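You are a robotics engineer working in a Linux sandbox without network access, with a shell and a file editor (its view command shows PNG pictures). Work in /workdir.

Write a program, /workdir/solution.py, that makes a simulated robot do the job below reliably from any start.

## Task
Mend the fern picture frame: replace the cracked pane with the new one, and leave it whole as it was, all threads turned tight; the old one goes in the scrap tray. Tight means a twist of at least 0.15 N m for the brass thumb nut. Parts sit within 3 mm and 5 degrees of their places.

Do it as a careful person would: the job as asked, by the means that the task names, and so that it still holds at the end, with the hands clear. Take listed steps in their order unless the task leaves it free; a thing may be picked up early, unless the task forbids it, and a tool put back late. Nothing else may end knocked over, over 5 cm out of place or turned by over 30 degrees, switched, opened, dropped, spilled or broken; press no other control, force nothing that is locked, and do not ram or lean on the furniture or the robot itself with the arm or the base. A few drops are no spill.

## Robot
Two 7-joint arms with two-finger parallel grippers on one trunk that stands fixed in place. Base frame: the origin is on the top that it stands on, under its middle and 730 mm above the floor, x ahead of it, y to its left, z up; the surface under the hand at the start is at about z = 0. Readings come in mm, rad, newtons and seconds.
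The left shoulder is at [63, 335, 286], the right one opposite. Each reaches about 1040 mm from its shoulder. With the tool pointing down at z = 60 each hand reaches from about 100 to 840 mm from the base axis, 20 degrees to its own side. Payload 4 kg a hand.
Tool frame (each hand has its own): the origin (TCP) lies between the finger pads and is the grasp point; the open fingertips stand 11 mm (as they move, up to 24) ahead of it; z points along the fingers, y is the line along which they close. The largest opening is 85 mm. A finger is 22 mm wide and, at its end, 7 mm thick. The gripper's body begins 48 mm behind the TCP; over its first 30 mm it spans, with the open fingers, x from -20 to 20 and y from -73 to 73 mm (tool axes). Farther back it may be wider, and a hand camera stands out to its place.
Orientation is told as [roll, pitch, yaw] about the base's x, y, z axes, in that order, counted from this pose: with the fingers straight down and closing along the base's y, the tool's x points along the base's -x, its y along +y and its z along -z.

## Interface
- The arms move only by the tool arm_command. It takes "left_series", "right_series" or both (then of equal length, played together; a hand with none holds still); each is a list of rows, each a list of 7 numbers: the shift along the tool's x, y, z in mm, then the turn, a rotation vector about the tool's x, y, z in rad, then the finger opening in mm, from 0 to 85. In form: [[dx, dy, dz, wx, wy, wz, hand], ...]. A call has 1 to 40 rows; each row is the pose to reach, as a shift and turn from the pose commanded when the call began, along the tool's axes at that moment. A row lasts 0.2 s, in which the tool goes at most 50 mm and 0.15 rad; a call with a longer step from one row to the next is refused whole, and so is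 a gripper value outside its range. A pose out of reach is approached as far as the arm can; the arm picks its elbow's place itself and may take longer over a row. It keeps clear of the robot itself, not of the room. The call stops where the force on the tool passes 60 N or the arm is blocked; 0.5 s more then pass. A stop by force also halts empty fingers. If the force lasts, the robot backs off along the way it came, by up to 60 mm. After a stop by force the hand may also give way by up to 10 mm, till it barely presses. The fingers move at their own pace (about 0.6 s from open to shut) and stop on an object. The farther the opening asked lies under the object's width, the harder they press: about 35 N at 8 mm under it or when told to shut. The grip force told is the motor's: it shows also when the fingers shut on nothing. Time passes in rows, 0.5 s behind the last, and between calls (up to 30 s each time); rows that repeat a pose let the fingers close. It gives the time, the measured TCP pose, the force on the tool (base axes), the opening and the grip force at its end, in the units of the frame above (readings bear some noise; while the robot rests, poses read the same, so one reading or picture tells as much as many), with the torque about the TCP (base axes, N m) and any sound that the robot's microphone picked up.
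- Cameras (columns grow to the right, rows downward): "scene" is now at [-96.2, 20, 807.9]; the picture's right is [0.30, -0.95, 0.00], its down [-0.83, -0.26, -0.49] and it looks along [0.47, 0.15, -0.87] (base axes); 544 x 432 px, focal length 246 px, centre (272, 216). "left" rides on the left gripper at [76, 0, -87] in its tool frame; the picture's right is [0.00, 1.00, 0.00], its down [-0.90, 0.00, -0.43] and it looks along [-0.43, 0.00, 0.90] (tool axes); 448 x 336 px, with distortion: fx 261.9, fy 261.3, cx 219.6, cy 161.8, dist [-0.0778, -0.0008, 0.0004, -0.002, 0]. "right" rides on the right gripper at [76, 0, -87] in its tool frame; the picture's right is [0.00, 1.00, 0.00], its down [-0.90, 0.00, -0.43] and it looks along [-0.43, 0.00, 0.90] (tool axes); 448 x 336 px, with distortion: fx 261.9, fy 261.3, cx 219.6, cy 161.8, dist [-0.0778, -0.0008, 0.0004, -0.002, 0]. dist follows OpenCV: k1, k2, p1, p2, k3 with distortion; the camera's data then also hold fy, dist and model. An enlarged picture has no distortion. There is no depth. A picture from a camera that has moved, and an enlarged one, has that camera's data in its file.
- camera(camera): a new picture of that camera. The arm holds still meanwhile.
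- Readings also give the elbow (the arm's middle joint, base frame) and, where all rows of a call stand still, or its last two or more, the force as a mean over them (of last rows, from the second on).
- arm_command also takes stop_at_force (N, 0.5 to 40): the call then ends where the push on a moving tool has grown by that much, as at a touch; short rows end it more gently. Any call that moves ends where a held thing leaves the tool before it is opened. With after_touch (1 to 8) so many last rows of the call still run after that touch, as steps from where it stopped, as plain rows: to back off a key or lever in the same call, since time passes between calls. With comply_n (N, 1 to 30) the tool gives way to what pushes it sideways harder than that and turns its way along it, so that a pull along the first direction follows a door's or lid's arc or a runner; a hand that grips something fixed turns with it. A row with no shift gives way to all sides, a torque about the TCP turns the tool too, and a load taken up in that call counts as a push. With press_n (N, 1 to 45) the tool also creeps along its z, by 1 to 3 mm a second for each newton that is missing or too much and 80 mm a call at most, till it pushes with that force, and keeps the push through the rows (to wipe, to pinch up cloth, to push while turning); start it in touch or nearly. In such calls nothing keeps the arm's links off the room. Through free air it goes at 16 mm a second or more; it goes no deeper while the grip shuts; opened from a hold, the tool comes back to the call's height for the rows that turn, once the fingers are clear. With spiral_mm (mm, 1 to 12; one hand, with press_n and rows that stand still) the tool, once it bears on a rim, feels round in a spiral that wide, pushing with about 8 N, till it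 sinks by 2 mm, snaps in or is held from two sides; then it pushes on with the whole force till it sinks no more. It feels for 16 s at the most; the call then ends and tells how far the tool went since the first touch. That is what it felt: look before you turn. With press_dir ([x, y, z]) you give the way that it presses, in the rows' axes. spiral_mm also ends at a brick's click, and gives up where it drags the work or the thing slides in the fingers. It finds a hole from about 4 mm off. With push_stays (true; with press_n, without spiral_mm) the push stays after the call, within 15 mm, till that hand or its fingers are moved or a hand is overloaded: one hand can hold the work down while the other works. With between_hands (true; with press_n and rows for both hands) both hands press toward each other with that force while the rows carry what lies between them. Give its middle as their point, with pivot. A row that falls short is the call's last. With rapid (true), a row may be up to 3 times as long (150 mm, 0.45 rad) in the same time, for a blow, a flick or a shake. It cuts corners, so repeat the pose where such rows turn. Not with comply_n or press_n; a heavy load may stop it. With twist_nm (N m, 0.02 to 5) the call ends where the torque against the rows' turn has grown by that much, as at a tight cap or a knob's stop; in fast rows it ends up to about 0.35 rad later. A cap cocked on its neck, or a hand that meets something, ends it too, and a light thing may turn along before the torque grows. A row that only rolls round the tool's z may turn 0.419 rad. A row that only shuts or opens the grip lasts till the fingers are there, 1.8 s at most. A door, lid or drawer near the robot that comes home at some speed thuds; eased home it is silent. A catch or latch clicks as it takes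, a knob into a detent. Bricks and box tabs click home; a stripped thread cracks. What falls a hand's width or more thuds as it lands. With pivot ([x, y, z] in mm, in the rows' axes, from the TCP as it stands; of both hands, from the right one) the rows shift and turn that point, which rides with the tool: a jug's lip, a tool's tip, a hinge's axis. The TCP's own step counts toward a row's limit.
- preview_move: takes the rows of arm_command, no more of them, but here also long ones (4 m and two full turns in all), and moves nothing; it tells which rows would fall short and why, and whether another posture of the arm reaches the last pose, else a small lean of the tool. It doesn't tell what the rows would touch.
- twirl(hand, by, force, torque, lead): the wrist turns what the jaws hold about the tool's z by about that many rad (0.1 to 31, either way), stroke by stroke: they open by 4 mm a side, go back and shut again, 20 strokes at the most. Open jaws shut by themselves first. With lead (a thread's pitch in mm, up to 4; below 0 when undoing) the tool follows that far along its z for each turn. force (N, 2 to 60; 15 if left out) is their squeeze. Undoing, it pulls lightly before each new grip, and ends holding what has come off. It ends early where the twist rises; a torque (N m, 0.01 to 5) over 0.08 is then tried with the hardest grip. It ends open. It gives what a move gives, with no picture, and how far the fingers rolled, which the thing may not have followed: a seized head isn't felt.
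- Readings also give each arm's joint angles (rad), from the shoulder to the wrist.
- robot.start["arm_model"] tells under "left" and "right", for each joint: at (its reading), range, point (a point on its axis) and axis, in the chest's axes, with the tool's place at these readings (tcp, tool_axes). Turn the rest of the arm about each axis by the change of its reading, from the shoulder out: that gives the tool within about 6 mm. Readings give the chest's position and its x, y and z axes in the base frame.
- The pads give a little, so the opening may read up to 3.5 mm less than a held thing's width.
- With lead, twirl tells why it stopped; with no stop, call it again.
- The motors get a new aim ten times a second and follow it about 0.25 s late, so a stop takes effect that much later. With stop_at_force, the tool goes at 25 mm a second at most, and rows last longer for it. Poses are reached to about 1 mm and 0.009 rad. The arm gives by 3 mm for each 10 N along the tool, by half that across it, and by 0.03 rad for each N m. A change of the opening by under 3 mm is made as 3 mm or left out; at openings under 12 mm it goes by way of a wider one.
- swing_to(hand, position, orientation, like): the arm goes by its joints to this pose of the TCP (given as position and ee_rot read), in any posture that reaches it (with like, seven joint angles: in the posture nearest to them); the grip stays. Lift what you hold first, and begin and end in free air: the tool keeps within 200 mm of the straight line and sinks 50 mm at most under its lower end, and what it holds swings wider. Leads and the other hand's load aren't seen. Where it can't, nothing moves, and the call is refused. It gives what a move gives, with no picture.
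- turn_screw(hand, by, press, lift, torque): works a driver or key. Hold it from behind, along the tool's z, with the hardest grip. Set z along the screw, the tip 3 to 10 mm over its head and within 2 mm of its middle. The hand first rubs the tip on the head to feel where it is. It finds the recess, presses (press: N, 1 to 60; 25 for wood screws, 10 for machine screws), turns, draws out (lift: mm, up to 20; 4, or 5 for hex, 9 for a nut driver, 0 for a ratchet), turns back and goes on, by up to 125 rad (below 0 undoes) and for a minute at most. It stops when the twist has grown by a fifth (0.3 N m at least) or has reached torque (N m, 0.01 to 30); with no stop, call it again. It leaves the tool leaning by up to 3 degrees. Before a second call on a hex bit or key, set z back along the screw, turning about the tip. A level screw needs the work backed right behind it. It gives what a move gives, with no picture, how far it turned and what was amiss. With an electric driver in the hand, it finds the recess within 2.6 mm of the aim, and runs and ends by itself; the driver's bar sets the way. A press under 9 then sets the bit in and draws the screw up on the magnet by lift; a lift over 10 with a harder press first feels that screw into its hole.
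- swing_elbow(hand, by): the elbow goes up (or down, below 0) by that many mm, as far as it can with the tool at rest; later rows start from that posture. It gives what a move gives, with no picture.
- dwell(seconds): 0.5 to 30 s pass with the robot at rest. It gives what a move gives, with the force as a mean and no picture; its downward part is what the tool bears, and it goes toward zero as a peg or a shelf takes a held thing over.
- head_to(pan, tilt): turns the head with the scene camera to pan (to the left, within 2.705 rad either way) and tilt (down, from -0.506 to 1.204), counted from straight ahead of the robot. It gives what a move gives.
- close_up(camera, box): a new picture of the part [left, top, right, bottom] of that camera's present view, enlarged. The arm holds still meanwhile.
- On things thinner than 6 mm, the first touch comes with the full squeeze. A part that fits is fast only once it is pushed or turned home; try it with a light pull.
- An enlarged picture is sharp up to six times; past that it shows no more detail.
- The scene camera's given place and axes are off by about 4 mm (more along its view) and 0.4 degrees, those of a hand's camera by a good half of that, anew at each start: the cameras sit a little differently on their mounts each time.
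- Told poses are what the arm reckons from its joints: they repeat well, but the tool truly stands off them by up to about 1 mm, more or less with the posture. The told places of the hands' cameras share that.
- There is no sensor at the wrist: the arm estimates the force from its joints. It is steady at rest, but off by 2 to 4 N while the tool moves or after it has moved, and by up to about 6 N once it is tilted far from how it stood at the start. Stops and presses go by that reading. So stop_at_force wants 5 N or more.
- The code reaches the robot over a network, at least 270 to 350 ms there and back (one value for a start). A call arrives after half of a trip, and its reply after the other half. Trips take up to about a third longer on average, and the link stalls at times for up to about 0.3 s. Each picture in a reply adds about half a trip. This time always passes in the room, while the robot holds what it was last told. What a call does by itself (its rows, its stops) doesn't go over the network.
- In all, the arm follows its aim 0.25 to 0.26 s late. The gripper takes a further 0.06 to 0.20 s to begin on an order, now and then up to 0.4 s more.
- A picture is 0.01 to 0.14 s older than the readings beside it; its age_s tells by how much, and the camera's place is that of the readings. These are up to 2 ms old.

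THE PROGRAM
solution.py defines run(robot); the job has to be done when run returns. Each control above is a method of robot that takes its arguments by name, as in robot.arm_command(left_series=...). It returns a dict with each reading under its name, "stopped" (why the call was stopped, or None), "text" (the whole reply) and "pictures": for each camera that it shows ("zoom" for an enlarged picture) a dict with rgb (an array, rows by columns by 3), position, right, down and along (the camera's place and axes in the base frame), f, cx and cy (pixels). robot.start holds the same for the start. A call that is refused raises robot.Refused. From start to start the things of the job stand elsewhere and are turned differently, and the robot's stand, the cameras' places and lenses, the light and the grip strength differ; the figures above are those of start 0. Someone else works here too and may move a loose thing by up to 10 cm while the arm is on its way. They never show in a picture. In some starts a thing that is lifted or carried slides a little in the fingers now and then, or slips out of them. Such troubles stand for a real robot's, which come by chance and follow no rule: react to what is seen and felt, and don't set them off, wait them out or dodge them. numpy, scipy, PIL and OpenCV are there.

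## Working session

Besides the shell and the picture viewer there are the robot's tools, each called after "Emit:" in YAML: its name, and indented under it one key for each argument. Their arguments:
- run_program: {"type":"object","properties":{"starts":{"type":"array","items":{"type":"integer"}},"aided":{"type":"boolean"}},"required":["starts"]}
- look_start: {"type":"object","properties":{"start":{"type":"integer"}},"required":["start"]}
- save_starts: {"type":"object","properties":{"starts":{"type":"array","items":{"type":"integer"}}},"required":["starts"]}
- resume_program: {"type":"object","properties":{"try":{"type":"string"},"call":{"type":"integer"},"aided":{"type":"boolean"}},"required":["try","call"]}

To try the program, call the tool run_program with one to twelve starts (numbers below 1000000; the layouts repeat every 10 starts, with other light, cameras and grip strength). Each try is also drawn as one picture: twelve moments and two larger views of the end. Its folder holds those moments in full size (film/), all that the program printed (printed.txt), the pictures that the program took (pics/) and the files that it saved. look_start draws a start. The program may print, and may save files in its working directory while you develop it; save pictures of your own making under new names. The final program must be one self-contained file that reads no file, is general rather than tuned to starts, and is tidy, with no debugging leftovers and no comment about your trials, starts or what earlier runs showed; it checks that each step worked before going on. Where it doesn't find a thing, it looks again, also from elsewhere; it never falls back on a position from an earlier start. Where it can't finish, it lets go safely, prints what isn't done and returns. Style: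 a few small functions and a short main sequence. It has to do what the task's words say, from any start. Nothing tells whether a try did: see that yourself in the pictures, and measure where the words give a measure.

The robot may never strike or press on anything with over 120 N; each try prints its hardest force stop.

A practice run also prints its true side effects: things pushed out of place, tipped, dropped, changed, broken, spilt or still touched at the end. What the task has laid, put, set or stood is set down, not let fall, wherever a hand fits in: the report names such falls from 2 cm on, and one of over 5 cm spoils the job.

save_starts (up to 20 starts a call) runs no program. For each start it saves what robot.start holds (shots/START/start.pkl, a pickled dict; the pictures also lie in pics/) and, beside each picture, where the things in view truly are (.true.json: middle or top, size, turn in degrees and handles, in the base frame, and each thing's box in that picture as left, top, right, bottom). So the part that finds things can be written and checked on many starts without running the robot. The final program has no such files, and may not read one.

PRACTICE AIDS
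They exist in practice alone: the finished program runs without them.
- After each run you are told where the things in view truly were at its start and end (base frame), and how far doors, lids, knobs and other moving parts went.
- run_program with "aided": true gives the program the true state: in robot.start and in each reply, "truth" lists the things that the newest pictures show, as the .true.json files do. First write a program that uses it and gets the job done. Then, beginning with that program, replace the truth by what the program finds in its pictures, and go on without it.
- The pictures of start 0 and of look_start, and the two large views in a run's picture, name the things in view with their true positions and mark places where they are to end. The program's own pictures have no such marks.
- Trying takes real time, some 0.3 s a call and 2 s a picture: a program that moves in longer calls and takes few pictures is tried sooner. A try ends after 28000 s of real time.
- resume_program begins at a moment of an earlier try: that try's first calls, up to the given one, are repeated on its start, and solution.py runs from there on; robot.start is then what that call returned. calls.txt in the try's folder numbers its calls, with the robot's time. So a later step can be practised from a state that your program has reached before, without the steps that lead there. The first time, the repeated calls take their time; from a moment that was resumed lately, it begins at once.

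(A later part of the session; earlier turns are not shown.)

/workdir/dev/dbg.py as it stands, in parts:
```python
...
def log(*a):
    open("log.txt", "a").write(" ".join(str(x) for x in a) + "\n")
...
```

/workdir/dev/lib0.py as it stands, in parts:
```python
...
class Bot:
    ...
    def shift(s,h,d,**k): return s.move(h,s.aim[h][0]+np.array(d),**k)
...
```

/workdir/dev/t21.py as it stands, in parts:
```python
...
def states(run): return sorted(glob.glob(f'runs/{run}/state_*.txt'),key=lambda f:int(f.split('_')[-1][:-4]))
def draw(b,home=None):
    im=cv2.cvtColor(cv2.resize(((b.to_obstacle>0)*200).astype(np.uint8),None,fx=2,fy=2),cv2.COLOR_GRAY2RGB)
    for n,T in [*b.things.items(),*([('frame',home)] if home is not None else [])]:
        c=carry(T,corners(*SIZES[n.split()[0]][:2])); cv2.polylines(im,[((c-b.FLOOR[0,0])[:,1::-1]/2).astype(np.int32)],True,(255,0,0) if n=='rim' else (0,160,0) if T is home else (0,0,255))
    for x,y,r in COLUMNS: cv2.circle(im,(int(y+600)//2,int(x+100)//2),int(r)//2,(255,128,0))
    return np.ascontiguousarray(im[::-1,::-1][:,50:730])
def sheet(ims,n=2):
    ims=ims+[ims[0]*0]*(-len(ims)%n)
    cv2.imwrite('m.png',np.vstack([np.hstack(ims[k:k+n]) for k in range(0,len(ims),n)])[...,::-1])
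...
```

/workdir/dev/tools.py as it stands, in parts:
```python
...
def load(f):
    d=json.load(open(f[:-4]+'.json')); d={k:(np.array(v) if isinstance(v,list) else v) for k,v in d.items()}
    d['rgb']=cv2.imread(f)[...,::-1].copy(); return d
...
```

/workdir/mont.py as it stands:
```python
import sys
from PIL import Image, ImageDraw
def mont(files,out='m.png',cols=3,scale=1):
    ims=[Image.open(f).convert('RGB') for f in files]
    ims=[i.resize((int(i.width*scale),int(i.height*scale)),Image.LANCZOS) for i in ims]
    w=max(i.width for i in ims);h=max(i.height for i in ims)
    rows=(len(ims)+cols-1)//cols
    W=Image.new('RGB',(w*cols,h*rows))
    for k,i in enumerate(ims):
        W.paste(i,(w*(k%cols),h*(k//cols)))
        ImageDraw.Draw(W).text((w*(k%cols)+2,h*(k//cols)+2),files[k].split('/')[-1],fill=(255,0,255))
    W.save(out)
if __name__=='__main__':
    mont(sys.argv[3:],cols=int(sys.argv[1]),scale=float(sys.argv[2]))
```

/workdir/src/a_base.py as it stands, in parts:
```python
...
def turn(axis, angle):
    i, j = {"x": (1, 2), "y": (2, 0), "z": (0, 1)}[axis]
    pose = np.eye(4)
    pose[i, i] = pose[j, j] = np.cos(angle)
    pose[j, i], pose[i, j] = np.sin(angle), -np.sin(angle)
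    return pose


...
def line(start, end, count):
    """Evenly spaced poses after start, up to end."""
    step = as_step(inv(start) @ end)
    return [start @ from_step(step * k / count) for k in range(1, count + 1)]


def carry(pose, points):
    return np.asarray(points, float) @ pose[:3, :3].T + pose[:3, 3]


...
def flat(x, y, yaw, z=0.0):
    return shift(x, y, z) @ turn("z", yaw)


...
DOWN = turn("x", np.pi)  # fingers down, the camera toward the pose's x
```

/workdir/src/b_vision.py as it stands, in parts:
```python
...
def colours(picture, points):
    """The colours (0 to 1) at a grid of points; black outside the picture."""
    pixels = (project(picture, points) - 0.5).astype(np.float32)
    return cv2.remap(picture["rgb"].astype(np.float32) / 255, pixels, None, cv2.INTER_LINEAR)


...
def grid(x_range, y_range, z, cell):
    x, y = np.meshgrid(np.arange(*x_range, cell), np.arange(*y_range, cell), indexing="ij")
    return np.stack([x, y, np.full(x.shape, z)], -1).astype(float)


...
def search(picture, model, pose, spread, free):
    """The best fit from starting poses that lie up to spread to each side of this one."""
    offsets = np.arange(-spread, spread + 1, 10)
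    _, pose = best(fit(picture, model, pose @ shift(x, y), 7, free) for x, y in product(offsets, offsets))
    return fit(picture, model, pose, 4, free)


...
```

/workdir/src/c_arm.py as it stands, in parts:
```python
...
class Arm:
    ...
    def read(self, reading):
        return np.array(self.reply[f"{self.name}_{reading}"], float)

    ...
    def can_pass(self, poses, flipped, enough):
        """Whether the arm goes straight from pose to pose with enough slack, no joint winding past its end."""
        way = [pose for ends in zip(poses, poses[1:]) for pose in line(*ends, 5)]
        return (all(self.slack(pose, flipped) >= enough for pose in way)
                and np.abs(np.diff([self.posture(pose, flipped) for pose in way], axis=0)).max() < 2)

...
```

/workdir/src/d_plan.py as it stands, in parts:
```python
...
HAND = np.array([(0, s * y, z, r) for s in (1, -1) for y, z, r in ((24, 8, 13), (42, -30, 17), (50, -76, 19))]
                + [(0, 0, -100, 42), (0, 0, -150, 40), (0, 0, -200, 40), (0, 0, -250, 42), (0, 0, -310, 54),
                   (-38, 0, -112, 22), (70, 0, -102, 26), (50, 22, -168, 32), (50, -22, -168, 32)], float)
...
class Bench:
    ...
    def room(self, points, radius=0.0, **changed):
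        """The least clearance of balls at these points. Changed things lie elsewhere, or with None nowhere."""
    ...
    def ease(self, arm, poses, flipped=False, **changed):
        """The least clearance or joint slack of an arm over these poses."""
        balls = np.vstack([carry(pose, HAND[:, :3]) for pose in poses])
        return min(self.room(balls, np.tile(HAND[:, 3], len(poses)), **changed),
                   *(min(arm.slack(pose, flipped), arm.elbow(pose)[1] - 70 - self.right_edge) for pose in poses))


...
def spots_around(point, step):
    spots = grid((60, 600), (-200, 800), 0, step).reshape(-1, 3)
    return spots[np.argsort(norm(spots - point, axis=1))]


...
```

```bash
cd /workdir && ./lq 018_59 108 150 170; echo ......; ./lq 018_59 345 372 170
```

```text
108 l 11 t 322.6 [280.5,54.7,118.5] [0.3,-0.7,2.8] [-0.06,0.01,0.06] 22.8 31.8 
 T nut [281. 55. 99.] 66.0 0
 T nut [ 267. -120. 90.] -94.0 0
109 l 3 t 324.1 [279.0,55.3,123.0] [-0.3,0.3,-0.7] [-0.16,-0.09,-0.05] 22.8 32.1 
 T nut [ 143. -112. 90.] -94.0 0
 T nut [280. 56. 103.] 65.0 1
 > thread_holds False
110 l 2 t 325.4 [278.5,55.7,161.0] [0.3,-0.1,-1.0] [-0.03,0.04,-0.15] 22.8 31.9 
 T nut [279. 56. 141.] 65.0 1
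111 swing l 0 by=400 t 328.9 [278.5,55.2,160.9] [0.7,-0.1,-0.1] [0.04,-0.02,-0.08] 22.8 32.0 ['left hand out of reach, approached as far as the arm can: row 1']
112 l 23 t 334.3 [320.6,32.6,160.6] [-1.1,-1.2,0.6] [0.11,-0.16,-0.03] 22.8 31.1 
 T nut [322. 32. 141.] -56.0 1
113 l 8 t 336.6 [380.0,9.8,51.7] [-0.2,0.2,2.9] [-0.12,-0.08,0.04] 13.5 0.0 stopped in row 8 (left hand): the held thing left the tool
 T nut [433. 26. 8.] -59.0 180
=== FAILED take_off_nut 1
=== step take_off_nut 1
114 l 6 t 338.6 [379.7,10.0,160.3] [-0.4,0.1,-0.5] [-0.12,-0.12,-0.09] 13.5 0.1 
115 l 8 t 341.0 [380.4,9.6,119.9] [-1.2,-0.5,1.8] [0.1,-0.19,0.11] 85.1 0.0 
 > loose_nuts []
117 l 2 t 342.8 [380.0,9.6,160.3] [-0.2,0.1,0.4] [-0.02,0.01,0.01] 85.1 0.1 
118 l 3 t 344.2 [414.8,10.4,250.2] [-0.7,-0.2,0.1] [0.05,-0.22,-0.05] 85.1 0.0 
 > loose_nuts [array([433. , 25.3, 0. ])]
120 l 8 t 347.2 [433.2,24.9,120.0] [-0.9,0.7,1.5] [-0.18,-0.14,0.09] 85.1 0.0 
 > loose_nuts [array([433.28, 26.8 , 0. ])]
122 l 1 t 349.3 [433.2,25.2,119.9] [-0.4,0.8,1.7] [-0.17,-0.09,0.11] 36.3 0.1 
123 l 2 t 351.3 [433.2,26.1,57.6] [-0.6,0.8,0.6] [-0.17,-0.11,-0.01] 36.3 0.1 
124 l 6 sf=12 t 353.3 [433.4,26.1,27.5] [-1.8,0.0,2.7] [-0.1,-0.3,0.07] 36.3 0.0 
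125 l 1 t 355.2 [433.5,26.5,27.8] [-0.5,0.4,2.0] [-0.15,-0.17,0.0] 21.1 36.9 
126 l 7 t 358.2 [433.5,26.5,160.4] [-1.3,-1.0,-0.4] [0.12,-0.19,-0.05] 21.1 36.6 
 T nut [433. 26. 140.] -59.0 180
127 l 20 t 360.2 [319.1,18.3,160.4] [-0.3,0.2,0.4] [-0.03,0.0,0.0] 14.5 0.1 stopped in row 6 (left hand): the held thing left the tool
 T nut [332. 19. 8.] -70.0 180
=== FAILED take_off_nut 1
=== step take_off_nut 1
128 l 7 t 362.6 [319.5,18.4,119.7] [0.0,0.6,1.5] [-0.07,-0.13,0.1] 85.1 0.1 
 > loose_nuts [array([332.06, 19.88, 0. ])]
130 l 2 t 364.3 [319.2,18.4,160.4] [-0.8,0.3,-0.6] [-0.04,-0.18,-0.01] 85.1 0.0 
131 l 3 t 365.8 [366.6,18.1,250.5] [-0.4,-0.7,0.8] [0.1,-0.07,-0.09] 85.1 0.0 
 > loose_nuts [array([332.18, 19.58, 0. ])]
133 l 4 t 367.9 [332.4,19.3,119.7] [-1.1,-0.5,0.9] [0.0,-0.14,0.08] 85.1 0.1 
 > loose_nuts [array([331.77, 19.69, 0. ])]
135 l 1 t 369.9 [332.3,19.1,119.9] [-1.1,-0.5,0.9] [-0.01,-0.15,0.08] 36.3 0.0 
136 l 2 t 371.1 [331.7,19.8,56.8] [0.0,1.0,1.4] [-0.19,-0.05,0.05] 36.3 0.1 
137 l 6 sf=12 t 373.2 [331.7,20.0,26.1] [-0.7,0.7,2.4] [-0.11,-0.12,0.14] 36.3 0.0 
138 l 1 t 374.9 [332.0,19.2,27.5] [-1.1,1.4,4.4] [-0.07,-0.12,0.07] 21.1 36.8 
139 l 7 t 377.1 [331.5,19.8,160.3] [-1.1,0.3,0.1] [-0.05,-0.09,-0.1] 21.1 37.0 
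 T nut [332. 20. 141.] -70.0 179
140 l 13 t 380.6 [379.8,10.0,38.5] [-0.5,-1.1,1.8] [0.11,-0.06,-0.03] 21.1 37.1 
 T nut [370. 131. 8.] -60.0 0
 T nut [380. 10. 19.] -112.0 179
141 l 3 t 382.0 [380.0,10.0,27.5] [-0.2,0.1,3.6] [-0.02,-0.1,0.04] 21.1 37.1 
 T nut [380. 10. 8.] -113.0 180
142 l 1 t 383.3 [380.0,10.0,27.3] [0.1,-0.1,2.5] [-0.01,-0.11,0.04] 36.3 0.1 
143 l 7 t 385.5 [380.3,9.9,159.7] [0.0,0.5,1.3] [-0.13,-0.14,-0.1] 36.3 0.1 
144 l 1 t 387.0 [380.6,10.2,120.2] [-1.6,0.8,1.4] [-0.18,-0.21,0.03] 85.1 0.0 
 > loose_nuts [array([380.3 , 9.92, 0. ])]
=== step take_off_nut 2
146 l 2 t 388.8 [380.5,9.7,159.7] [-0.4,0.4,0.5] [-0.05,-0.15,0.01] 85.1 0.1 
147 l 2 t 390.2 [319.6,0.3,160.3] [0.7,-0.2,1.7] [-0.04,0.02,-0.04] 85.1 0.0 
148 l 20 t 395.8 [266.8,-119.9,191.6] [-1.3,1.0,0.0] [-0.31,-0.18,-0.12] 85.1 0.1 
 > fit 1.0 [211.16 -28.15 70.7 0. 0. 85.99]
150 l 1 t 398.5 [265.6,-119.9,191.7] [0.2,0.4,1.4] [-0.05,0.15,-0.01] 36.3 0.1 
......
345 twirl l 0 by=4 force=25 torque=0.25 lead=1.0 t 1074.2 [155.6,66.0,109.8] [-0.1,-0.9,-0.1] [0.11,-0.24,-0.02] 34.3 0.1 the twist at the wrist rose to the torque asked 
=== step put_on_nut 1
346 l 3 t 1076.3 [154.6,65.7,160.2] [0.0,-0.3,-0.2] [0.04,-0.26,0.05] 34.3 0.0 
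347 l 7 t 1078.8 [380.1,10.5,120.1] [-0.5,-0.1,1.2] [-0.03,-0.25,0.12] 85.1 0.2 
 > loose_nuts [array([380.35, 10.19, 0. ])]
349 l 1 t 1081.0 [379.8,10.6,120.2] [-0.4,0.2,0.5] [0.02,-0.2,0.11] 35.6 0.0 
350 l 2 t 1082.2 [380.0,10.8,57.2] [-1.1,-0.5,2.1] [-0.06,-0.31,0.01] 35.6 0.1 
351 l 6 sf=12 t 1084.2 [379.9,10.5,27.0] [-1.3,-0.6,2.8] [0.03,-0.3,0.08] 35.6 0.0 
352 l 1 t 1086.3 [379.8,10.4,27.3] [-1.6,-0.6,2.9] [0.02,-0.37,0.08] 21.1 36.7 
353 l 7 t 1088.6 [379.6,11.2,160.5] [-1.2,-0.6,-0.5] [0.12,-0.27,0.04] 21.1 36.9 
354 l 2 t 1089.8 [319.5,32.5,160.4] [1.3,-0.7,0.8] [0.09,0.06,-0.15] 21.1 36.9 
355 l 18 t 1094.3 [277.7,54.6,191.4] [0.3,-0.1,0.3] [0.01,-0.13,-0.15] 21.1 37.2 
 > fit 0.93 [210.72 -26.62 70.77 0. 0. 85.2 ]
357 l 2 t 1096.2 [279.7,56.5,125.8] [-0.3,-0.7,1.1] [0.13,-0.08,0.0] 21.1 37.0 
358 l 8 sf=9 t 1098.7 [279.9,56.0,120.0] [-0.6,0.3,2.2] [0.01,-0.22,0.06] 21.1 36.9 stopped in row 8 (left hand): the force on the tool changed by as much as was asked
359 l 3 press_n=8 spiral_mm=3 t 1116.1 [279.6,59.1,119.9] [-4.7,-1.4,9.0] [0.04,-0.5,0.05] 21.1 37.3 ['the left tool went since the first touch: [-0.1, 3.3, 0.0]']
360 l 11 t 1120.0 [281.5,60.5,119.4] [0.3,3.9,12.4] [-0.11,-0.04,0.05] 21.1 37.2 
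361 l 3 t 1121.5 [281.3,59.8,122.0] [-0.6,-0.2,0.1] [-0.08,-0.22,0.0] 21.1 37.0 
362 l 1 t 1122.5 [281.2,59.9,119.2] [-1.2,-0.2,8.6] [0.01,-0.23,0.1] 21.1 36.9 
 > thread_holds True
363 l 1 t 1124.1 [281.1,60.0,119.1] [-1.0,-1.2,0.8] [0.09,-0.19,0.07] 34.3 0.2 
364 l 1 t 1125.1 [282.8,61.0,112.0] [-0.8,0.5,1.3] [-0.15,-0.3,0.01] 34.3 0.1 
 > start_thread True
365 l 11 t 1128.4 [282.9,60.8,111.5] [-0.8,-0.2,-0.4] [0.0,-0.32,0.07] 34.3 0.0 
366 twirl l 0 by=15 force=25 torque=0.25 lead=1.0 t 1153.8 [285.6,55.5,115.8] [0.8,-0.2,1.8] [-0.04,-0.04,0.03] 0.0 30.6 the grip shut on nothing ['fingers rolled: 5.411'
367 l 11 t 1157.2 [285.6,55.4,116.2] [-0.3,-0.7,0.6] [0.12,-0.16,0.01] 34.0 0.0 
368 twirl l 0 by=15 force=25 torque=0.25 lead=1.0 t 1160.2 [285.7,55.4,116.1] [-0.4,-0.7,0.6] [0.13,-0.16,0.03] 0.0 30.4 the jaws are shut, and hold nothing ['fingers rol
369 l 11 t 1163.6 [285.7,55.4,116.2] [-0.4,-0.7,0.6] [0.13,-0.17,0.02] 34.0 0.1 
370 twirl l 0 by=8 force=25 torque=0.25 lead=1.0 t 1166.2 [285.7,55.4,116.1] [-0.4,-0.6,0.6] [0.11,-0.17,0.02] 0.0 30.8 the jaws are shut, and hold nothing ['fingers roll
371 l 11 t 1169.7 [285.7,55.4,116.1] [-0.7,-0.2,0.5] [0.03,-0.25,-0.02] 34.0 0.1 
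372 twirl l 0 by=4 force=25 torque=0.25 lead=1.0 t 1172.4 [285.7,55.4,116.0] [-0.6,-0.1,0.5] [0.02,-0.25,-0.03] 0.0 30.4 the jaws are shut, and hold nothing ['fingers rol
```

```bash
cd /workdir && ./lq 018_52 305 318 230; echo; n=$(grep -n "FAILED put_on_rim" runs/018_start58/log.txt | cut -d: -f1); sed -n "$((n-32)),$((n+50))p" runs/018_start58/log.txt | grep -v "close_up\|checkpoint" | sed -E 's/ +/ /g; s/ \[ ?-?[0-9]\.[0-9]? -?[0-9]\.[0-9]? [^]]*\]//' | cut -c1-150
```

```text
305 r 7 t 876.8 [148.9,64.4,160.7] [-1.0,1.4,-0.1] [-0.34,-0.22,-0.05] 28.1 33.4 
 T oak rim [105. 144. 140.] -61.0 0
306 r 11 t 879.9 [297.0,140.4,131.8] [-1.0,1.5,-0.2] [-0.44,-0.25,0.02] 28.1 33.6 
 T oak rim [299. 232. 105.] -91.0 2
 > search 0.9 [299.47 230.38 98.66 0.02 1.9 88.6 ]
 > search 0.49 [301.44 231.95 105.98 0. -0.11 87.04]
308 r 4 t 882.6 [297.9,140.1,131.1] [-0.1,1.5,-1.3] [-0.41,-0.08,-0.16] 28.1 33.6 
 > search 0.88 [299.21 231.69 100.85 0.12 0.09 88.63]
 > search 0.5 [301.15 233.04 108.15 0.22 -1.89 87.1 ]
310 r 9 sf=10 t 886.4 [297.0,140.3,114.1] [-0.4,1.0,-0.3] [-0.41,-0.13,0.03] 28.1 34.2 
 T oak rim [299. 232. 90.] -91.0 1
 > search 0.88 [299.07 231.63 83.69 0.26 0.33 88.71]
 > search 0.5 [301.14 233.02 91.15 0.16 -1.89 87.1 ]
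312 r 7 sf=10 t 889.1 [297.3,140.9,107.9] [-0.1,1.0,4.6] [-0.32,-0.18,0.03] 18.0 0.4 stopped in row 5 (right hand): the held thing left the tool
 T oak rim [299. 233. 77.] -91.0 0
313 r 1 t 890.6 [297.2,140.8,107.8] [0.1,1.5,2.4] [-0.28,-0.17,0.05] 43.9 0.1 
314 r 3 t 892.0 [297.1,140.6,160.2] [-0.5,1.4,0.3] [-0.29,-0.21,-0.03] 43.9 0.0 
315 r 3 t 893.5 [299.1,231.5,189.8] [0.2,1.5,1.0] [-0.36,-0.2,-0.07] 85.2 0.0 
 > fit 0.89 [299.28 232.89 71. 0. 0. 88.71]
 > seated True
=== step put_on_nut 0
317 r 5 t 896.0 [431.4,250.5,121.6] [0.7,2.0,1.6] [-0.39,0.01,-0.08] 85.2 0.1 
 > loose_nuts [array([430.71, 249.68, 0. ])]

 > search 0.8 [310.86 249.32 101.4 -0. -0.17 100.87]
322 arm_c r 10 t 916.9 [377.8,262.7,127.4] [0.6,0.6,-1.2] [-0.18,0.03,0.03] 28.1 38.2 
 T oak rim [311. 250. 114.] -79.0 6
 > search 0.87 [310.99 249.97 100.71 -0.12 0.11 100.66]
 > search 0.8 [310.99 249.77 107.97 5.62 0.12 101.3 ]
324 arm_c r 10 t 920.7 [375.1,261.0,126.7] [0.6,0.0,-2.3] [-0.12,0.07,0.06] 28.1 38.2 
 T oak rim [310. 250. 107.] -80.0 0
 > search 0.92 [310.77 250.07 94.45 -5.72 0.01 99.78]
 > search 0.81 [309.58 249.76 100.83 0.11 -0. 99.93]
326 arm_c r 11 t 924.8 [377.2,262.7,127.2] [0.5,-0.1,-1.5] [-0.06,-0.04,0.03] 28.1 38.1 
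 T oak rim [311. 250. 114.] -79.0 6
 > search 0.87 [310.37 249.86 100.6 -0.07 0.19 100.94]
 > search 0.8 [310.48 249.67 107.96 5.79 0.17 101.69]
328 arm_c r 11 t 929.0 [375.7,260.2,126.3] [0.2,0.2,-0.7] [-0.07,0.08,0.03] 28.1 38.1 
 T oak rim [311. 250. 106.] -80.0 0
329 arm_c r 2 t 930.3 [375.5,260.0,160.1] [1.3,-0.3,-1.1] [0.0,0.21,-0.04] 28.1 38.0 
 T oak rim [311. 250. 140.] -80.0 0
330 arm_c r 26 t 936.3 [133.9,115.1,41.4] [0.9,-0.2,-0.6] [-0.17,0.17,-0.02] 28.1 38.6 
 T oak rim [105. 175. 21.] -154.0 0
331 arm_c r 4 t 937.9 [134.1,115.4,26.5] [0.6,-0.1,0.2] [-0.17,0.54,0.11] 28.1 39.2 
 T oak rim [106. 175. 6.] -154.0 0
332 arm_c r 1 t 939.1 [134.1,115.6,26.4] [1.2,0.6,-0.3] [-0.24,0.36,0.0] 44.5 0.1 
333 arm_c r 1 t 940.2 [134.1,115.6,26.5] [1.2,0.4,-0.3] [-0.24,0.36,0.01] 44.5 0.3 
334 arm_c r 7 t 942.4 [133.8,115.6,160.1] [2.2,-1.9,-1.0] [0.11,0.47,-0.04] 44.5 0.1 
335 arm_c r 13 t 945.9 [320.5,180.3,160.1] [0.4,0.8,0.3] [-0.07,0.09,0.02] 85.1 0.2 
336 arm_c r 8 t 948.3 [310.2,249.1,190.4] [1.1,0.6,-0.3] [-0.15,0.2,-0.03] 85.1 0.0 
 > fit 0.02 [308.65 249.37 71. 0. 0. 99.58]
 > seated False
=== FAILED put_on_rim
=== step put_on_rim
338 arm_c r 3 t 950.5 [350.4,257.3,119.9] [-0.7,0.0,0.2] [-0.03,0.0,-0.02] 85.1 0.2 
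 > fit 1.0 [310.78 249.63 -0.62 0. 0. 100.58]
340 arm_c r 2 t 952.3 [349.1,256.9,160.4] [0.3,0.6,-0.7] [-0.17,0.15,-0.11] 85.1 0.2 
341 arm_c r 9 t 954.9 [319.4,180.4,159.6] [1.1,0.2,-0.6] [-0.11,0.17,-0.02] 85.1 0.0 
342 arm_c r 15 t 958.7 [122.3,139.4,119.9] [1.2,-1.1,1.1] [0.14,0.25,0.11] 85.1 0.0 
 > fit 0.99 [105.25 175.41 -0. 0. 0. 25.62]
344 arm_c r 1 t 961.2 [122.2,139.4,119.9] [1.0,-1.1,1.1] [0.14,0.23,0.1] 44.5 0.1 
345 arm_c r 2 t 962.4 [134.6,116.0,56.3] [0.7,0.4,-0.6] [-0.23,0.23,-0.05] 44.5 0.0 
346 arm_c r 6 stop_at_force=12 t 964.5 [133.9,115.4,25.5] [1.3,0.0,0.8] [-0.11,0.3,0.07] 44.5 0.0 
347 arm_c r 1 t 966.0 [133.9,115.4,25.7] [1.5,-0.2,1.3] [0.02,0.27,0.06] 28.1 37.4 
348 arm_c r 7 t 968.2 [134.4,115.3,160.3] [0.5,-0.2,-1.7] [-0.14,0.09,0.04] 28.1 37.0 
 T oak rim [106. 175. 140.] -154.0 0
349 arm_c r 22 t 973.6 [376.0,261.5,131.2] [0.3,0.8,-1.0] [-0.22,-0.03,0.07] 28.1 37.2 
 T oak rim [311. 250. 112.] -79.0 0
 > search 0.93 [312.03 250.12 99.53 -5.82 0.08 100.4 ]
 > search 0.81 [310.42 249.85 105.2 0. -0.06 100.11]
351 arm_c r 11 t 977.6 [377.0,261.8,126.0] [0.4,0.1,-1.1] [-0.03,0.02,0.08] 28.1 36.7 
 > search 0.88 [310.96 249.21 101.24 -0.18 0.11 100.73]
 > search 0.8 [309.83 249.04 106.8 5.79 0.04 100.41]
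353 arm_c r 9 stop_at_force=10 t 981.2 [377.7,262.1,109.4] [0.4,0.9,-2.5] [-0.24,0.08,0.1] 28.1 36.6 
 T oak rim [311. 250. 96.] -79.0 6
 > search 0.93 [311.14 249.66 83.88 -0.2 0.08 100.7 ]
 > search 0.8 [310.51 249.46 90.2 5.79 -0. 100.83]
355 arm_c r 7 stop_at_force=10 t 984.5 [377.7,262.7,97.8] [-1.3,0.2,1.4] [-0.05,-0.15,0.1] 28.1 36.5 
 T oak rim [311. 250. 85.] -79.0 5
356 arm_c r 1 t 985.9 [377.3,262.1,96.6] [0.6,0.5,1.0] [-0.24,0.19,0.08] 44.5 0.1 
 T oak rim [310. 250. 77.] -79.0 0
357 arm_c r 4 t 987.5 [377.5,262.0,160.1] [0.6,0.4,-0.2] [-0.18,0.22,0.02] 44.5 0.0 
358 arm_c r 2 t 988.8 [310.7,249.1,190.4] [1.0,-0.3,1.2] [-0.08,0.21,0.02] 85.1 0.1 
 > fit 0.99 [310.23 249.68 71. 0. 0. 100.6 ]
 > seated True
=== step put_on_nut 0
360 arm_c r 8 t 991.8 [320.2,180.1,160.4] [0.5,0.8,-0.2] [-0.16,0.18,0.01] 85.1 0.0 
361 arm_c r 12 t 995.2 [140.2,189.3,119.8] [1.1,0.3,-0.3] [-0.16,0.26,0.06] 85.1 0.0 
 > loose_nuts [array([140.98, 190.68, 0. ])]
363 arm_c r 1 t 997.2 [140.7,189.5,120.1] [1.0,0.3,-0.3] [-0.16,0.25,0.06] 35.7 0.0 
364 arm_c r 2 t 998.5 [141.0,190.8,56.5] [0.5,0.0,0.1] [-0.08,0.13,0.06] 35.7 0.1 
365 arm_c r 6 stop_at_force=12 t 1000.5 [141.3,190.4,26.9] [0.2,0.7,1.0] [-0.16,0.12,0.1] 35.7 0.0 
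366 arm_c r 1 t 1002.4 [141.3,190.5,27.4] [0.0,0.5,1.2] [-0.14,0.1,0.1] 22.8 40.3 
367 arm_c r 7 t 1004.6 [140.8,190.5,159.4] [1.7,1.0,-0.4] [-0.33,0.31,0.04] 22.8 40.5 
```

```bash
cd /workdir && cat mc.py; python mc.py 3 1 018_50:339,353,350 018_59:121,134,348 018_52:318 018_58:362 018_50:360
```

```text
# mc.py cols scale run:call,call ...
import sys,subprocess
exec(open('/workdir/dev/tools.py').read())
F=[]
for a in sys.argv[3:]:
    r,c=a.split(':'); p=pics(glob.glob('runs/'+r.replace('_','_*'))[0]); F+=[p[int(k)] for k in c.split(',')]
subprocess.run(['python','mont.py',*sys.argv[1:3],*F])Traceback (most recent call last):
  File "/workdir/mc.py", line 6, in <module>
    r,c=a.split(':'); p=pics(glob.glob('runs/'+r.replace('_','_*'))[0]); F+=[p[int(k)] for k in c.split(',')]
                                                                             ~^^^^^^^^
KeyError: 339
```

View /workdir/m.png

```text
The path /workdir/m.png does not exist. Please provide a valid path.
```

```bash
cd /workdir && ls runs/018_start50/*.pkl | wc -l; cat > mp.py <<'E'
# mp.py cols scale run:call,call ...   (from the pickled pictures)
import sys,glob,pickle,cv2,numpy as np
ims=[]
for a in sys.argv[3:]:
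    r,c=a.split(':'); d=glob.glob('runs/'+r.replace('_','_*'))[0]
    for k in c.split(','):
        im=cv2.resize(pickle.load(open(f'{d}/p{k}.pkl','rb'))['rgb'],(int(448*float(sys.argv[2])),int(336*float(sys.argv[2]))))
        cv2.putText(im,f'{r}:{k}',(5,18),0,.55,(255,255,0),2); ims.append(im)
n=int(sys.argv[1]); ims+=[ims[0]*0]*(-len(ims)%n)
cv2.imwrite('m.png',np.vstack([np.hstack(ims[k:k+n]) for k in range(0,len(ims),n)])[...,::-1])
E
python mp.py 3 1 018_50:339,353,350 018_59:121,134,348 018_52:318 018_58:362 018_50:360
```

```text
54
```

View /workdir/m.png

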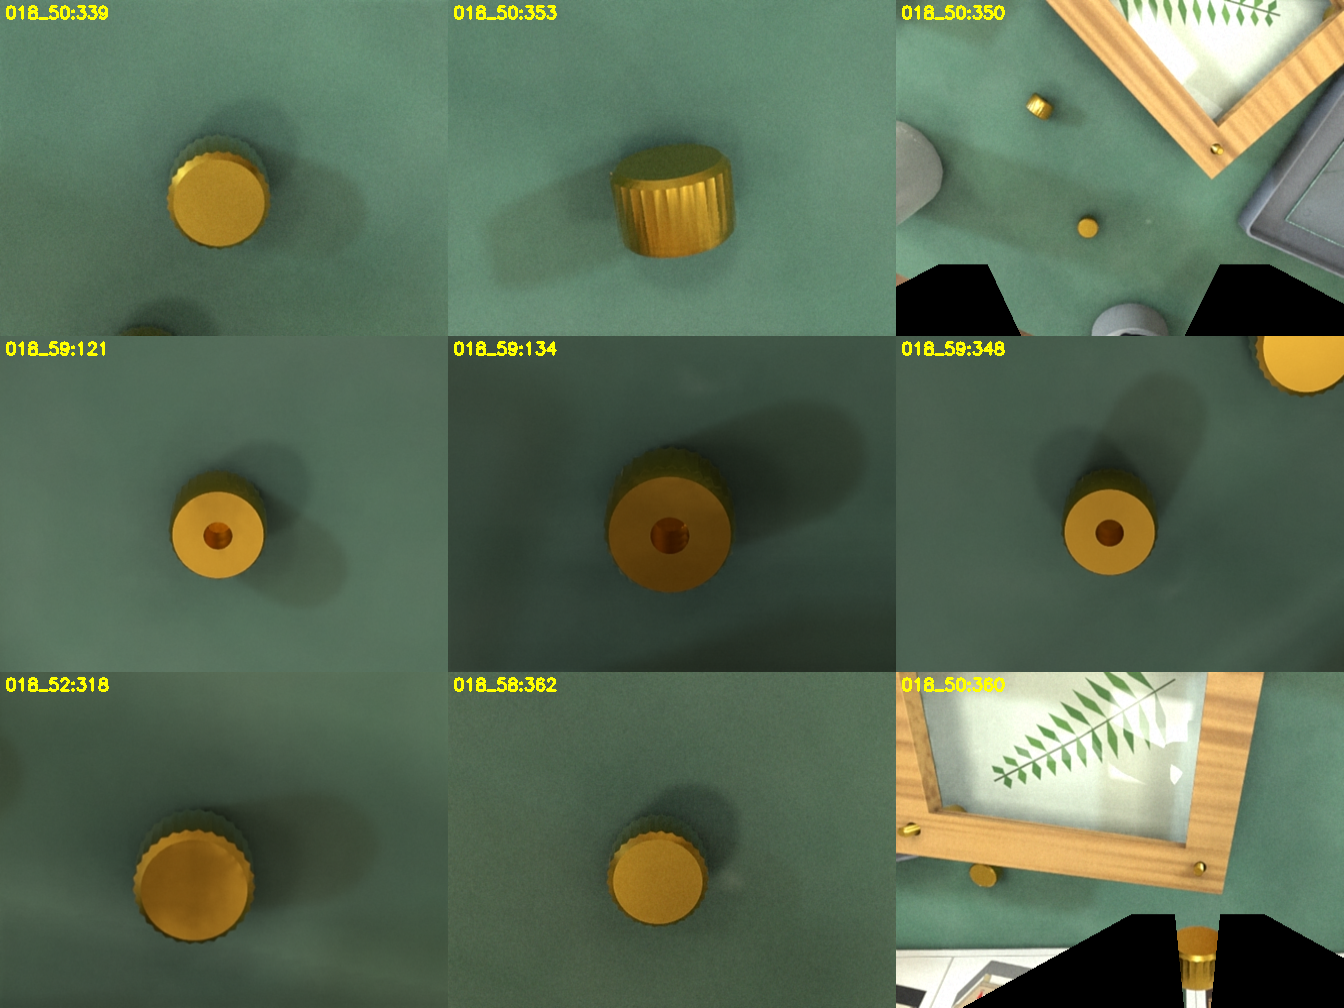

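```bash
cd /workdir && for s in 51 53 56 58; do grep "^[0-9]\|thread" runs/018_start$s/log.txt | grep -B8 "start_thread" | grep -v "close_up\|^--" | sed -E 's/ +/ /g; s/ \[ ?-?[0-9]\.[0-9]? -?[0-9]\.[0-9]? [^]]*\]//; s/arm_c //; s/ t [0-9.]*//; s/\] \[[-0-9.,]*\] [0-9.]* [0-9.]*/]/; s/stopped in row.*/STOP/; s/stop_at_force/sf/; s/^[0-9]* . //; s/\[[-0-9.]*,[-0-9.]*,/[/g' | tr '\n' '|' | sed 's/start_thread \(True\|False\)|/&\n/g' | cut -c1-230; done; grep -c spiral runs/018*/log.txt
```

```text
2 [126.3] [2.9] |8 sf=9 [115.8] [4.8] |11 [115.1] [2.1] |3 [116.6] [-7.1] |1 [115.2] [-1.8] |thread_holds True|1 [114.7] [2.6] |1 [114.7] [2.3] |start_thread True|
8 sf=9 [118.1] [1.7] STOP|3 press_n=8 spiral_mm=3 [114.4] [7.8] ['the left tool went since the first touch: [1.3, 1.9, -3.6]']|11 [113.4] [8.4] |3 [114.3] [-6.9] |1 [113.4] [5.2] |thread_holds True|1 [113.4] [-0.6] |1 [111.0] [0.7
2 [125.9] [0.7] |8 sf=9 [116.8] [7.1] |11 [115.8] [7.3] |3 [117.2] [-5.3] |1 [115.9] [4.2] |thread_holds True|1 [113.7] [3.0] |1 [114.7] [2.6] |start_thread True|
8 sf=9 [118.1] [2.8] STOP|3 press_n=8 spiral_mm=3 [115.4] [2.7] STOP|11 [114.8] [0.1] |3 [117.1] [-8.7] |1 [115.3] [1.5] |thread_holds True|1 [115.4] [2.7] |1 [115.2] [2.7] |start_thread True|
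2 [126.0] [-0.9] |8 sf=9 [116.4] [3.2] |11 [115.5] [4.3] |3 [117.6] [-8.0] |1 [115.5] [1.0] |thread_holds True|1 [114.3] [0.5] |1 [115.8] [0.2] |start_thread True|
2 [126.0] [-0.4] |8 sf=9 [117.1] [4.2] |11 [116.3] [4.8] |3 [116.5] [-6.7] |1 [116.6] [0.2] |thread_holds True|1 [115.1] [1.2] |1 [115.4] [0.8] |start_thread True|
2 [125.9] [0.8] |8 sf=9 [115.9] [2.8] |11 [115.6] [3.2] |3 [117.9] [-6.1] |1 [115.5] [-0.9] |thread_holds True|1 [114.9] [0.9] |1 [114.6] [1.1] |start_thread True|
2 [125.3] [-0.1] |8 sf=9 [115.8] [3.9] |11 [115.3] [3.2] |3 [117.6] [-8.4] |1 [115.5] [1.5] |thread_holds True|1 [114.6] [0.4] |1 [115.4] [0.0] |start_thread True|
8 sf=9 [115.7] [2.4] |3 press_n=8 spiral_mm=3 [115.1] [3.0] STOP|11 [114.2] [0.1] |3 [117.7] [-7.6] |1 [114.2] [-0.5] |thread_holds True|1 [114.4] [0.3] |1 [114.8] [0.2] |start_thread True|
2 [126.4] [0.1] |8 sf=9 [116.6] [4.5] |11 [115.7] [4.7] |3 [116.7] [-6.8] |1 [115.6] [3.1] |thread_holds True|1 [114.8] [3.1] |1 [114.4] [2.5] |start_thread True|
2 [126.3] [1.2] |8 sf=9 [117.7] [4.8] |11 [115.2] [4.5] |3 [117.0] [-6.5] |1 [115.4] [3.8] |thread_holds True|1 [114.0] [2.1] |1 [115.2] [2.0] |start_thread True|
8 sf=9 [115.3] [1.2] STOP|3 press_n=8 spiral_mm=3 [114.2] [0.0] STOP|11 [114.1] [0.7] |3 [116.9] [-9.5] |1 [114.2] [2.1] |thread_holds True|1 [113.4] [1.0] |1 [114.8] [0.2] |start_thread True|
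2 [126.0] [-0.4] |8 sf=9 [116.3] [3.4] |11 [115.2] [1.9] |3 [117.1] [-8.1] |1 [115.4] [-1.0] |thread_holds True|1 [114.1] [0.0] |1 [115.3] [0.5] |start_thread True|
8 sf=9 [118.3] [1.8] STOP|3 press_n=8 spiral_mm=3 [115.8] [0.6] STOP|11 [115.1] [0.5] |3 [118.4] [-8.6] |1 [115.0] [0.0] |thread_holds True|1 [114.9] [1.7] |1 [114.9] [1.8] |start_thread True|
2 [126.1] [-0.9] |8 sf=9 [115.7] [0.1] |11 [114.8] [-0.2] |3 [117.4] [-6.9] |1 [114.9] [-2.4] |thread_holds True|1 [114.2] [0.4] |1 [115.4] [-0.2] |start_thread True|
2 [127.2] [0.0] |8 sf=9 [116.3] [2.2] |11 [115.6] [3.0] |3 [115.9] [-7.6] |1 [115.6] [2.8] |thread_holds True|1 [114.1] [0.6] |1 [115.2] [0.8] |start_thread True|
runs/018_start50/log.txt:1
runs/018_start51/log.txt:2
runs/018_start52/log.txt:1
runs/018_start53/log.txt:0
runs/018_start54/log.txt:1
runs/018_start55/log.txt:0
runs/018_start56/log.txt:2
runs/018_start57/log.txt:0
runs/018_start58/log.txt:1
runs/018_start59/log.txt:1
```

```bash
cd /workdir && cat > dev/t33.py <<'E'
__name__='x'
exec(open('dev/t21.py').read())
import re
def cases(pat='runs/0*'):
    for d in sorted(glob.glob(pat)):
        try: L=open(d+'/log.txt').read().split('\n')
        except: continue
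        n=None
        for l in L:
            m=re.match(r'(\d+) close_up',l)
            if m: n=m[1]
            m=re.search(r'> loose_nuts \[array\(\[([^]]*)\]',l)
            if m:
                try: p=pickle.load(open(f'{d}/p{n}.pkl','rb'))
                except Exception: continue
                yield d[5:8]+'_'+d[-2:]+':'+n,p,np.array(eval(m[1]))
def feat(p,foot):
    pts=grid((-7,7.01),(-7,7.01),14.5,.25); r=norm(pts[...,:2],axis=-1)
    g=colours(p,pts+foot)[...,:2].mean(-1); g=g/g.mean()
    sl=np.array([ndimage.gaussian_filter(g,1.2,order=o)[r<6] for o in ((1,0),(0,1))])
    w,v=np.linalg.eigh(np.cov(sl))
    return np.r_[np.sqrt(w)*100,g[r<2.5].mean()/g[(r>4)&(r<7)].mean(),np.degrees(np.arctan2(v[1,0],v[0,0]))%180]
E
python - <<'E'
exec(open('dev/t33.py').read())
np.set_printoptions(precision=2)
R=[(n,feat(p,f),p['position'][2]) for n,p,f in cases() if p['position'][2]<240]
print(len(R))
R.sort(key=lambda r:-r[1][1])
for r in R[:14]: print(*r)
print(np.percentile([r[1] for r in R[6:]],[0,5,50,95,100],axis=0))
E
```

```text
122
018_59:348 [  4.62   4.98   0.43 131.22] 211.39418745148956
018_59:145 [  4.59   4.94   0.44 125.58] 211.9070623004764
018_59:121 [ 3.53  3.89  0.71 54.5 ] 211.09730348793815
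018_50:353 [  2.14   3.63   1.06 173.75] 204.7244843119548
018_59:134 [  2.71   2.88   0.66 157.34] 210.99847629633462
018_59:129 [ 2.23  2.51  0.72 99.46] 211.19566371592398
018_54:96 [  0.64   1.32   0.88 175.62] 212.36944835501407
017_44:124 [  0.71   1.13   0.91 170.14] 208.36747190238498
017_44:318 [0.51 1.05 0.9  5.2 ] 207.66950786712255
018_55:315 [0.66 0.91 1.01 9.36] 205.930202904128
018_55:95 [ 0.77  0.89  1.01 92.6 ] 206.92643120708638
017_41:366 [  0.56   0.86   0.97 164.36] 206.80079112136215
017_41:156 [  0.62   0.76   0.99 124.15] 208.00603313227228
017_43:111 [  0.67   0.76   1.   164.5 ] 208.48904597423007
[[  0.04   0.04   0.88   0.07]
 [  0.09   0.1    0.97   5.21]
 [  0.23   0.28   1.    90.27]
 [  0.62   0.79   1.01 175.69]
 [  0.77   1.32   1.02 179.87]]
```

```bash
cd /workdir && python - <<'E'
import glob,re,numpy as np
T,F=[],[]
for f in sorted(glob.glob('runs/01[78]_*/log.txt')):
    L=[l for l in open(f) if re.match(r'\d+ arm_c',l) or 'thread_holds' in l]
    for i,l in enumerate(L):
        if 'thread_holds' in l:
            t='True' in l; m=L[i-2 if t else i-1]; v=re.findall(r'\[([-\d.,]+)\]',m)
            (T if t else F).append(eval(v[1])[2])
print(np.sort(T)); print(np.sort(F))
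E
```

```text
[-10.3 -10.3 -10.   -9.8  -9.6  -9.5  -9.1  -9.   -8.9  -8.9  -8.8  -8.7
  -8.7  -8.7  -8.6  -8.6  -8.6  -8.6  -8.4  -8.3  -8.2  -8.1  -8.1  -8.
  -8.   -7.9  -7.9  -7.9  -7.6  -7.6  -7.6  -7.4  -7.2  -7.1  -6.9  -6.9
  -6.8  -6.7  -6.7  -6.5  -6.4  -6.1  -6.1  -5.9  -5.9  -5.4  -5.3  -4.8
   0.1   0.3]
[-3.4 -3.  -2.9 -2.5 -2.4 -2.3 -2.2 -2.  -1.8 -1.8 -1.7 -1.7 -1.6 -1.6
 -1.6 -1.5 -1.4 -1.4 -1.3 -1.3 -1.2 -1.1 -1.1 -1.1 -1.1 -1.  -1.  -0.9
 -0.8 -0.8 -0.7 -0.7 -0.7 -0.7 -0.6 -0.6 -0.6 -0.6 -0.4 -0.4 -0.4 -0.4
 -0.3 -0.3 -0.2 -0.2 -0.2 -0.2 -0.2 -0.1 -0.1 -0.1  0.   0.   0.   0.
  0.1  0.2  0.2  0.2  0.2  0.2  0.2  0.3  0.3  0.4  0.4  0.8  1.   1.3
  1.7  1.8]
```

```bash
cd /workdir && cp -r src dev/src_v4 && cat > dev/t34.py <<'E'
import os; os.environ['OMP_NUM_THREADS']=os.environ['OPENBLAS_NUM_THREADS']='1'
__name__='x'
exec(open('dev/t21.py').read())
import time
def nut_grip(nut, lean=0.0):
    return nut @ shift(-4 * np.sin(lean), 0, 3 + 10 * abs(np.sin(lean))) @ turn("y", lean) @ shift(z=24) @ DOWN
def places(bench, near, yaws, points, radius, enough, **changed):
    spots = spots_around(near, 20)
    rooms = [bench.room(spots[:, None] + carry(turn("z", yaw), points), radius, **changed) for yaw in yaws]
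    return (flat(*spots[i, :2], yaws[j]) for i, j in np.argwhere(np.transpose(rooms) >= enough))
ims=[]
for r in ['018_start5%d'%i for i in (0,1,2,3,4,5,6,8,9)]+['017_start47']:
    B=[load(f) for f in states(r)[:12]]; b=max(B,key=lambda b:len(b.things)); im=draw(b); out=[]
    for arm in b.arms:
        G=[nut_grip(np.eye(4),l) for l in np.radians([-45,-22,0,22,45])]
        pts=np.vstack([carry(g,HAND[:,:3]) for g in G[::2]]); rad=np.tile(HAND[:,3],3)
        ok=[p for p in places(b,b.things['frame'][:3,3],np.radians(np.arange(0,360,20)),pts,rad,5) if b.ease(arm,[p@g for g in G])>=5]
        out.append(len(ok))
        for p in ok:
            c=((carry(p,[(-10,0,0),(10,0,0)])-b.FLOOR[0,0])[:,1::-1]/2).astype(int); c=np.c_[749-c[:,0]-50,379-c[:,1]]
            cv2.line(im,tuple(map(int,c[0])),tuple(map(int,c[1])),(255,0,255) if arm is b.left else (0,120,0))
    print(r,len(b.things),out); ims.append(im)
sheet([cv2.resize(i,None,fx=.75,fy=.75,interpolation=cv2.INTER_AREA) for i in ims],3)
E
time python dev/t34.py
```

```text
018_start50 8 [0, 0]
018_start51 8 [0, 0]
018_start52 8 [0, 0]
018_start53 8 [0, 0]
018_start54 8 [0, 0]
018_start55 8 [0, 0]
018_start56 8 [0, 0]
018_start58 8 [0, 1]
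018_start59 8 [7, 0]
017_start47 8 [0, 0]
real	0m25.943s
user	0m24.042s
sys	0m0.830s
```

View /workdir/m.png

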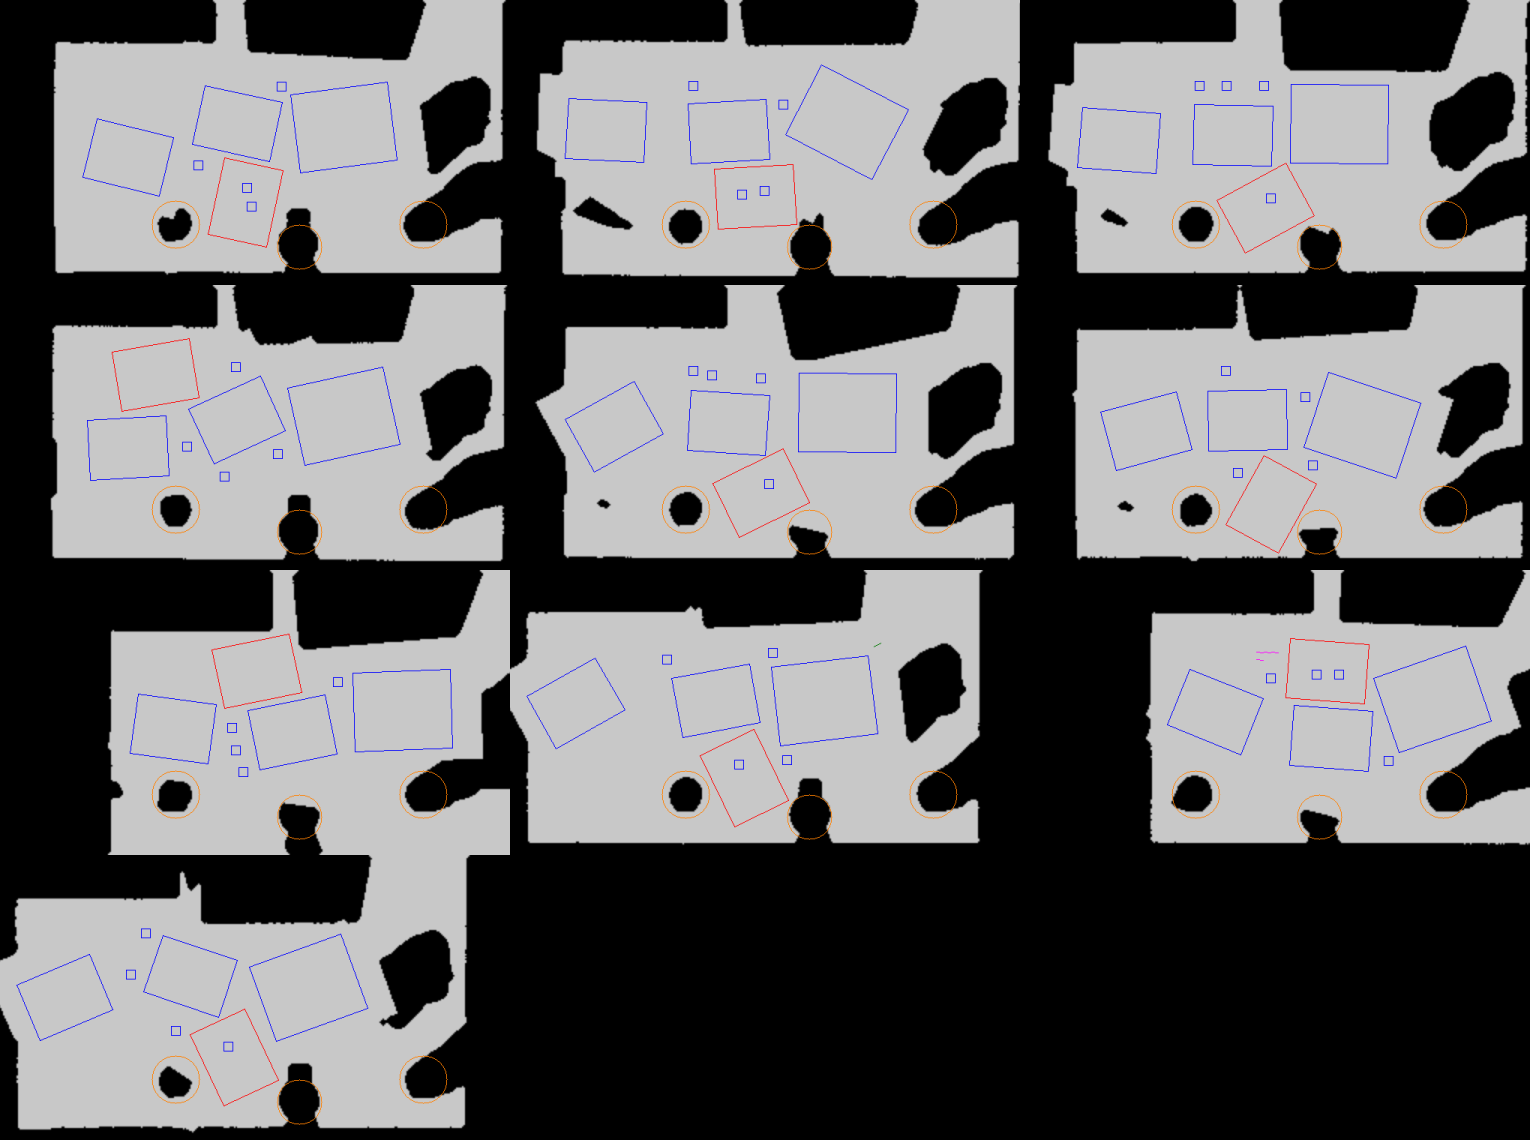

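```bash
cd /workdir && python - <<'E'
s=open('dev/t34.py').read()
a=s.index("        G=[nut_grip"); b=s.index("        out.append")
s=s[:a]+'''        ok=[]
        for lean in (np.pi/4,-np.pi/4):
            G=[nut_grip(np.eye(4),l)@turn('z',r) for l in (lean,0) for r in np.linspace(0,np.pi,5)]
            pts=np.vstack([carry(g,HAND[:,:3]) for g in G[0:5:4]]); rad=np.tile(HAND[:,3],2)
            ok+=[p for p in places(b,b.things['frame'][:3,3],np.radians(np.arange(0,360,20)),pts,rad,10,rim=None) if b.ease(arm,[p@g for g in G],rim=None)>=10 and arm.can_pass([p@g for g in G[:5]+G[:4:-1]],False,10)]
'''+s[b:]
open('dev/t34.py','w').write(s)
E
time python dev/t34.py
```

```text
018_start50 8 [0, 0]
018_start51 8 [0, 0]
018_start52 8 [0, 0]
018_start53 8 [0, 0]
018_start54 8 [0, 0]
018_start55 8 [0, 0]
018_start56 8 [0, 2]
018_start58 8 [0, 0]
018_start59 8 [0, 2]
017_start47 8 [0, 0]
real	0m45.654s
user	0m44.570s
sys	0m0.250s
```

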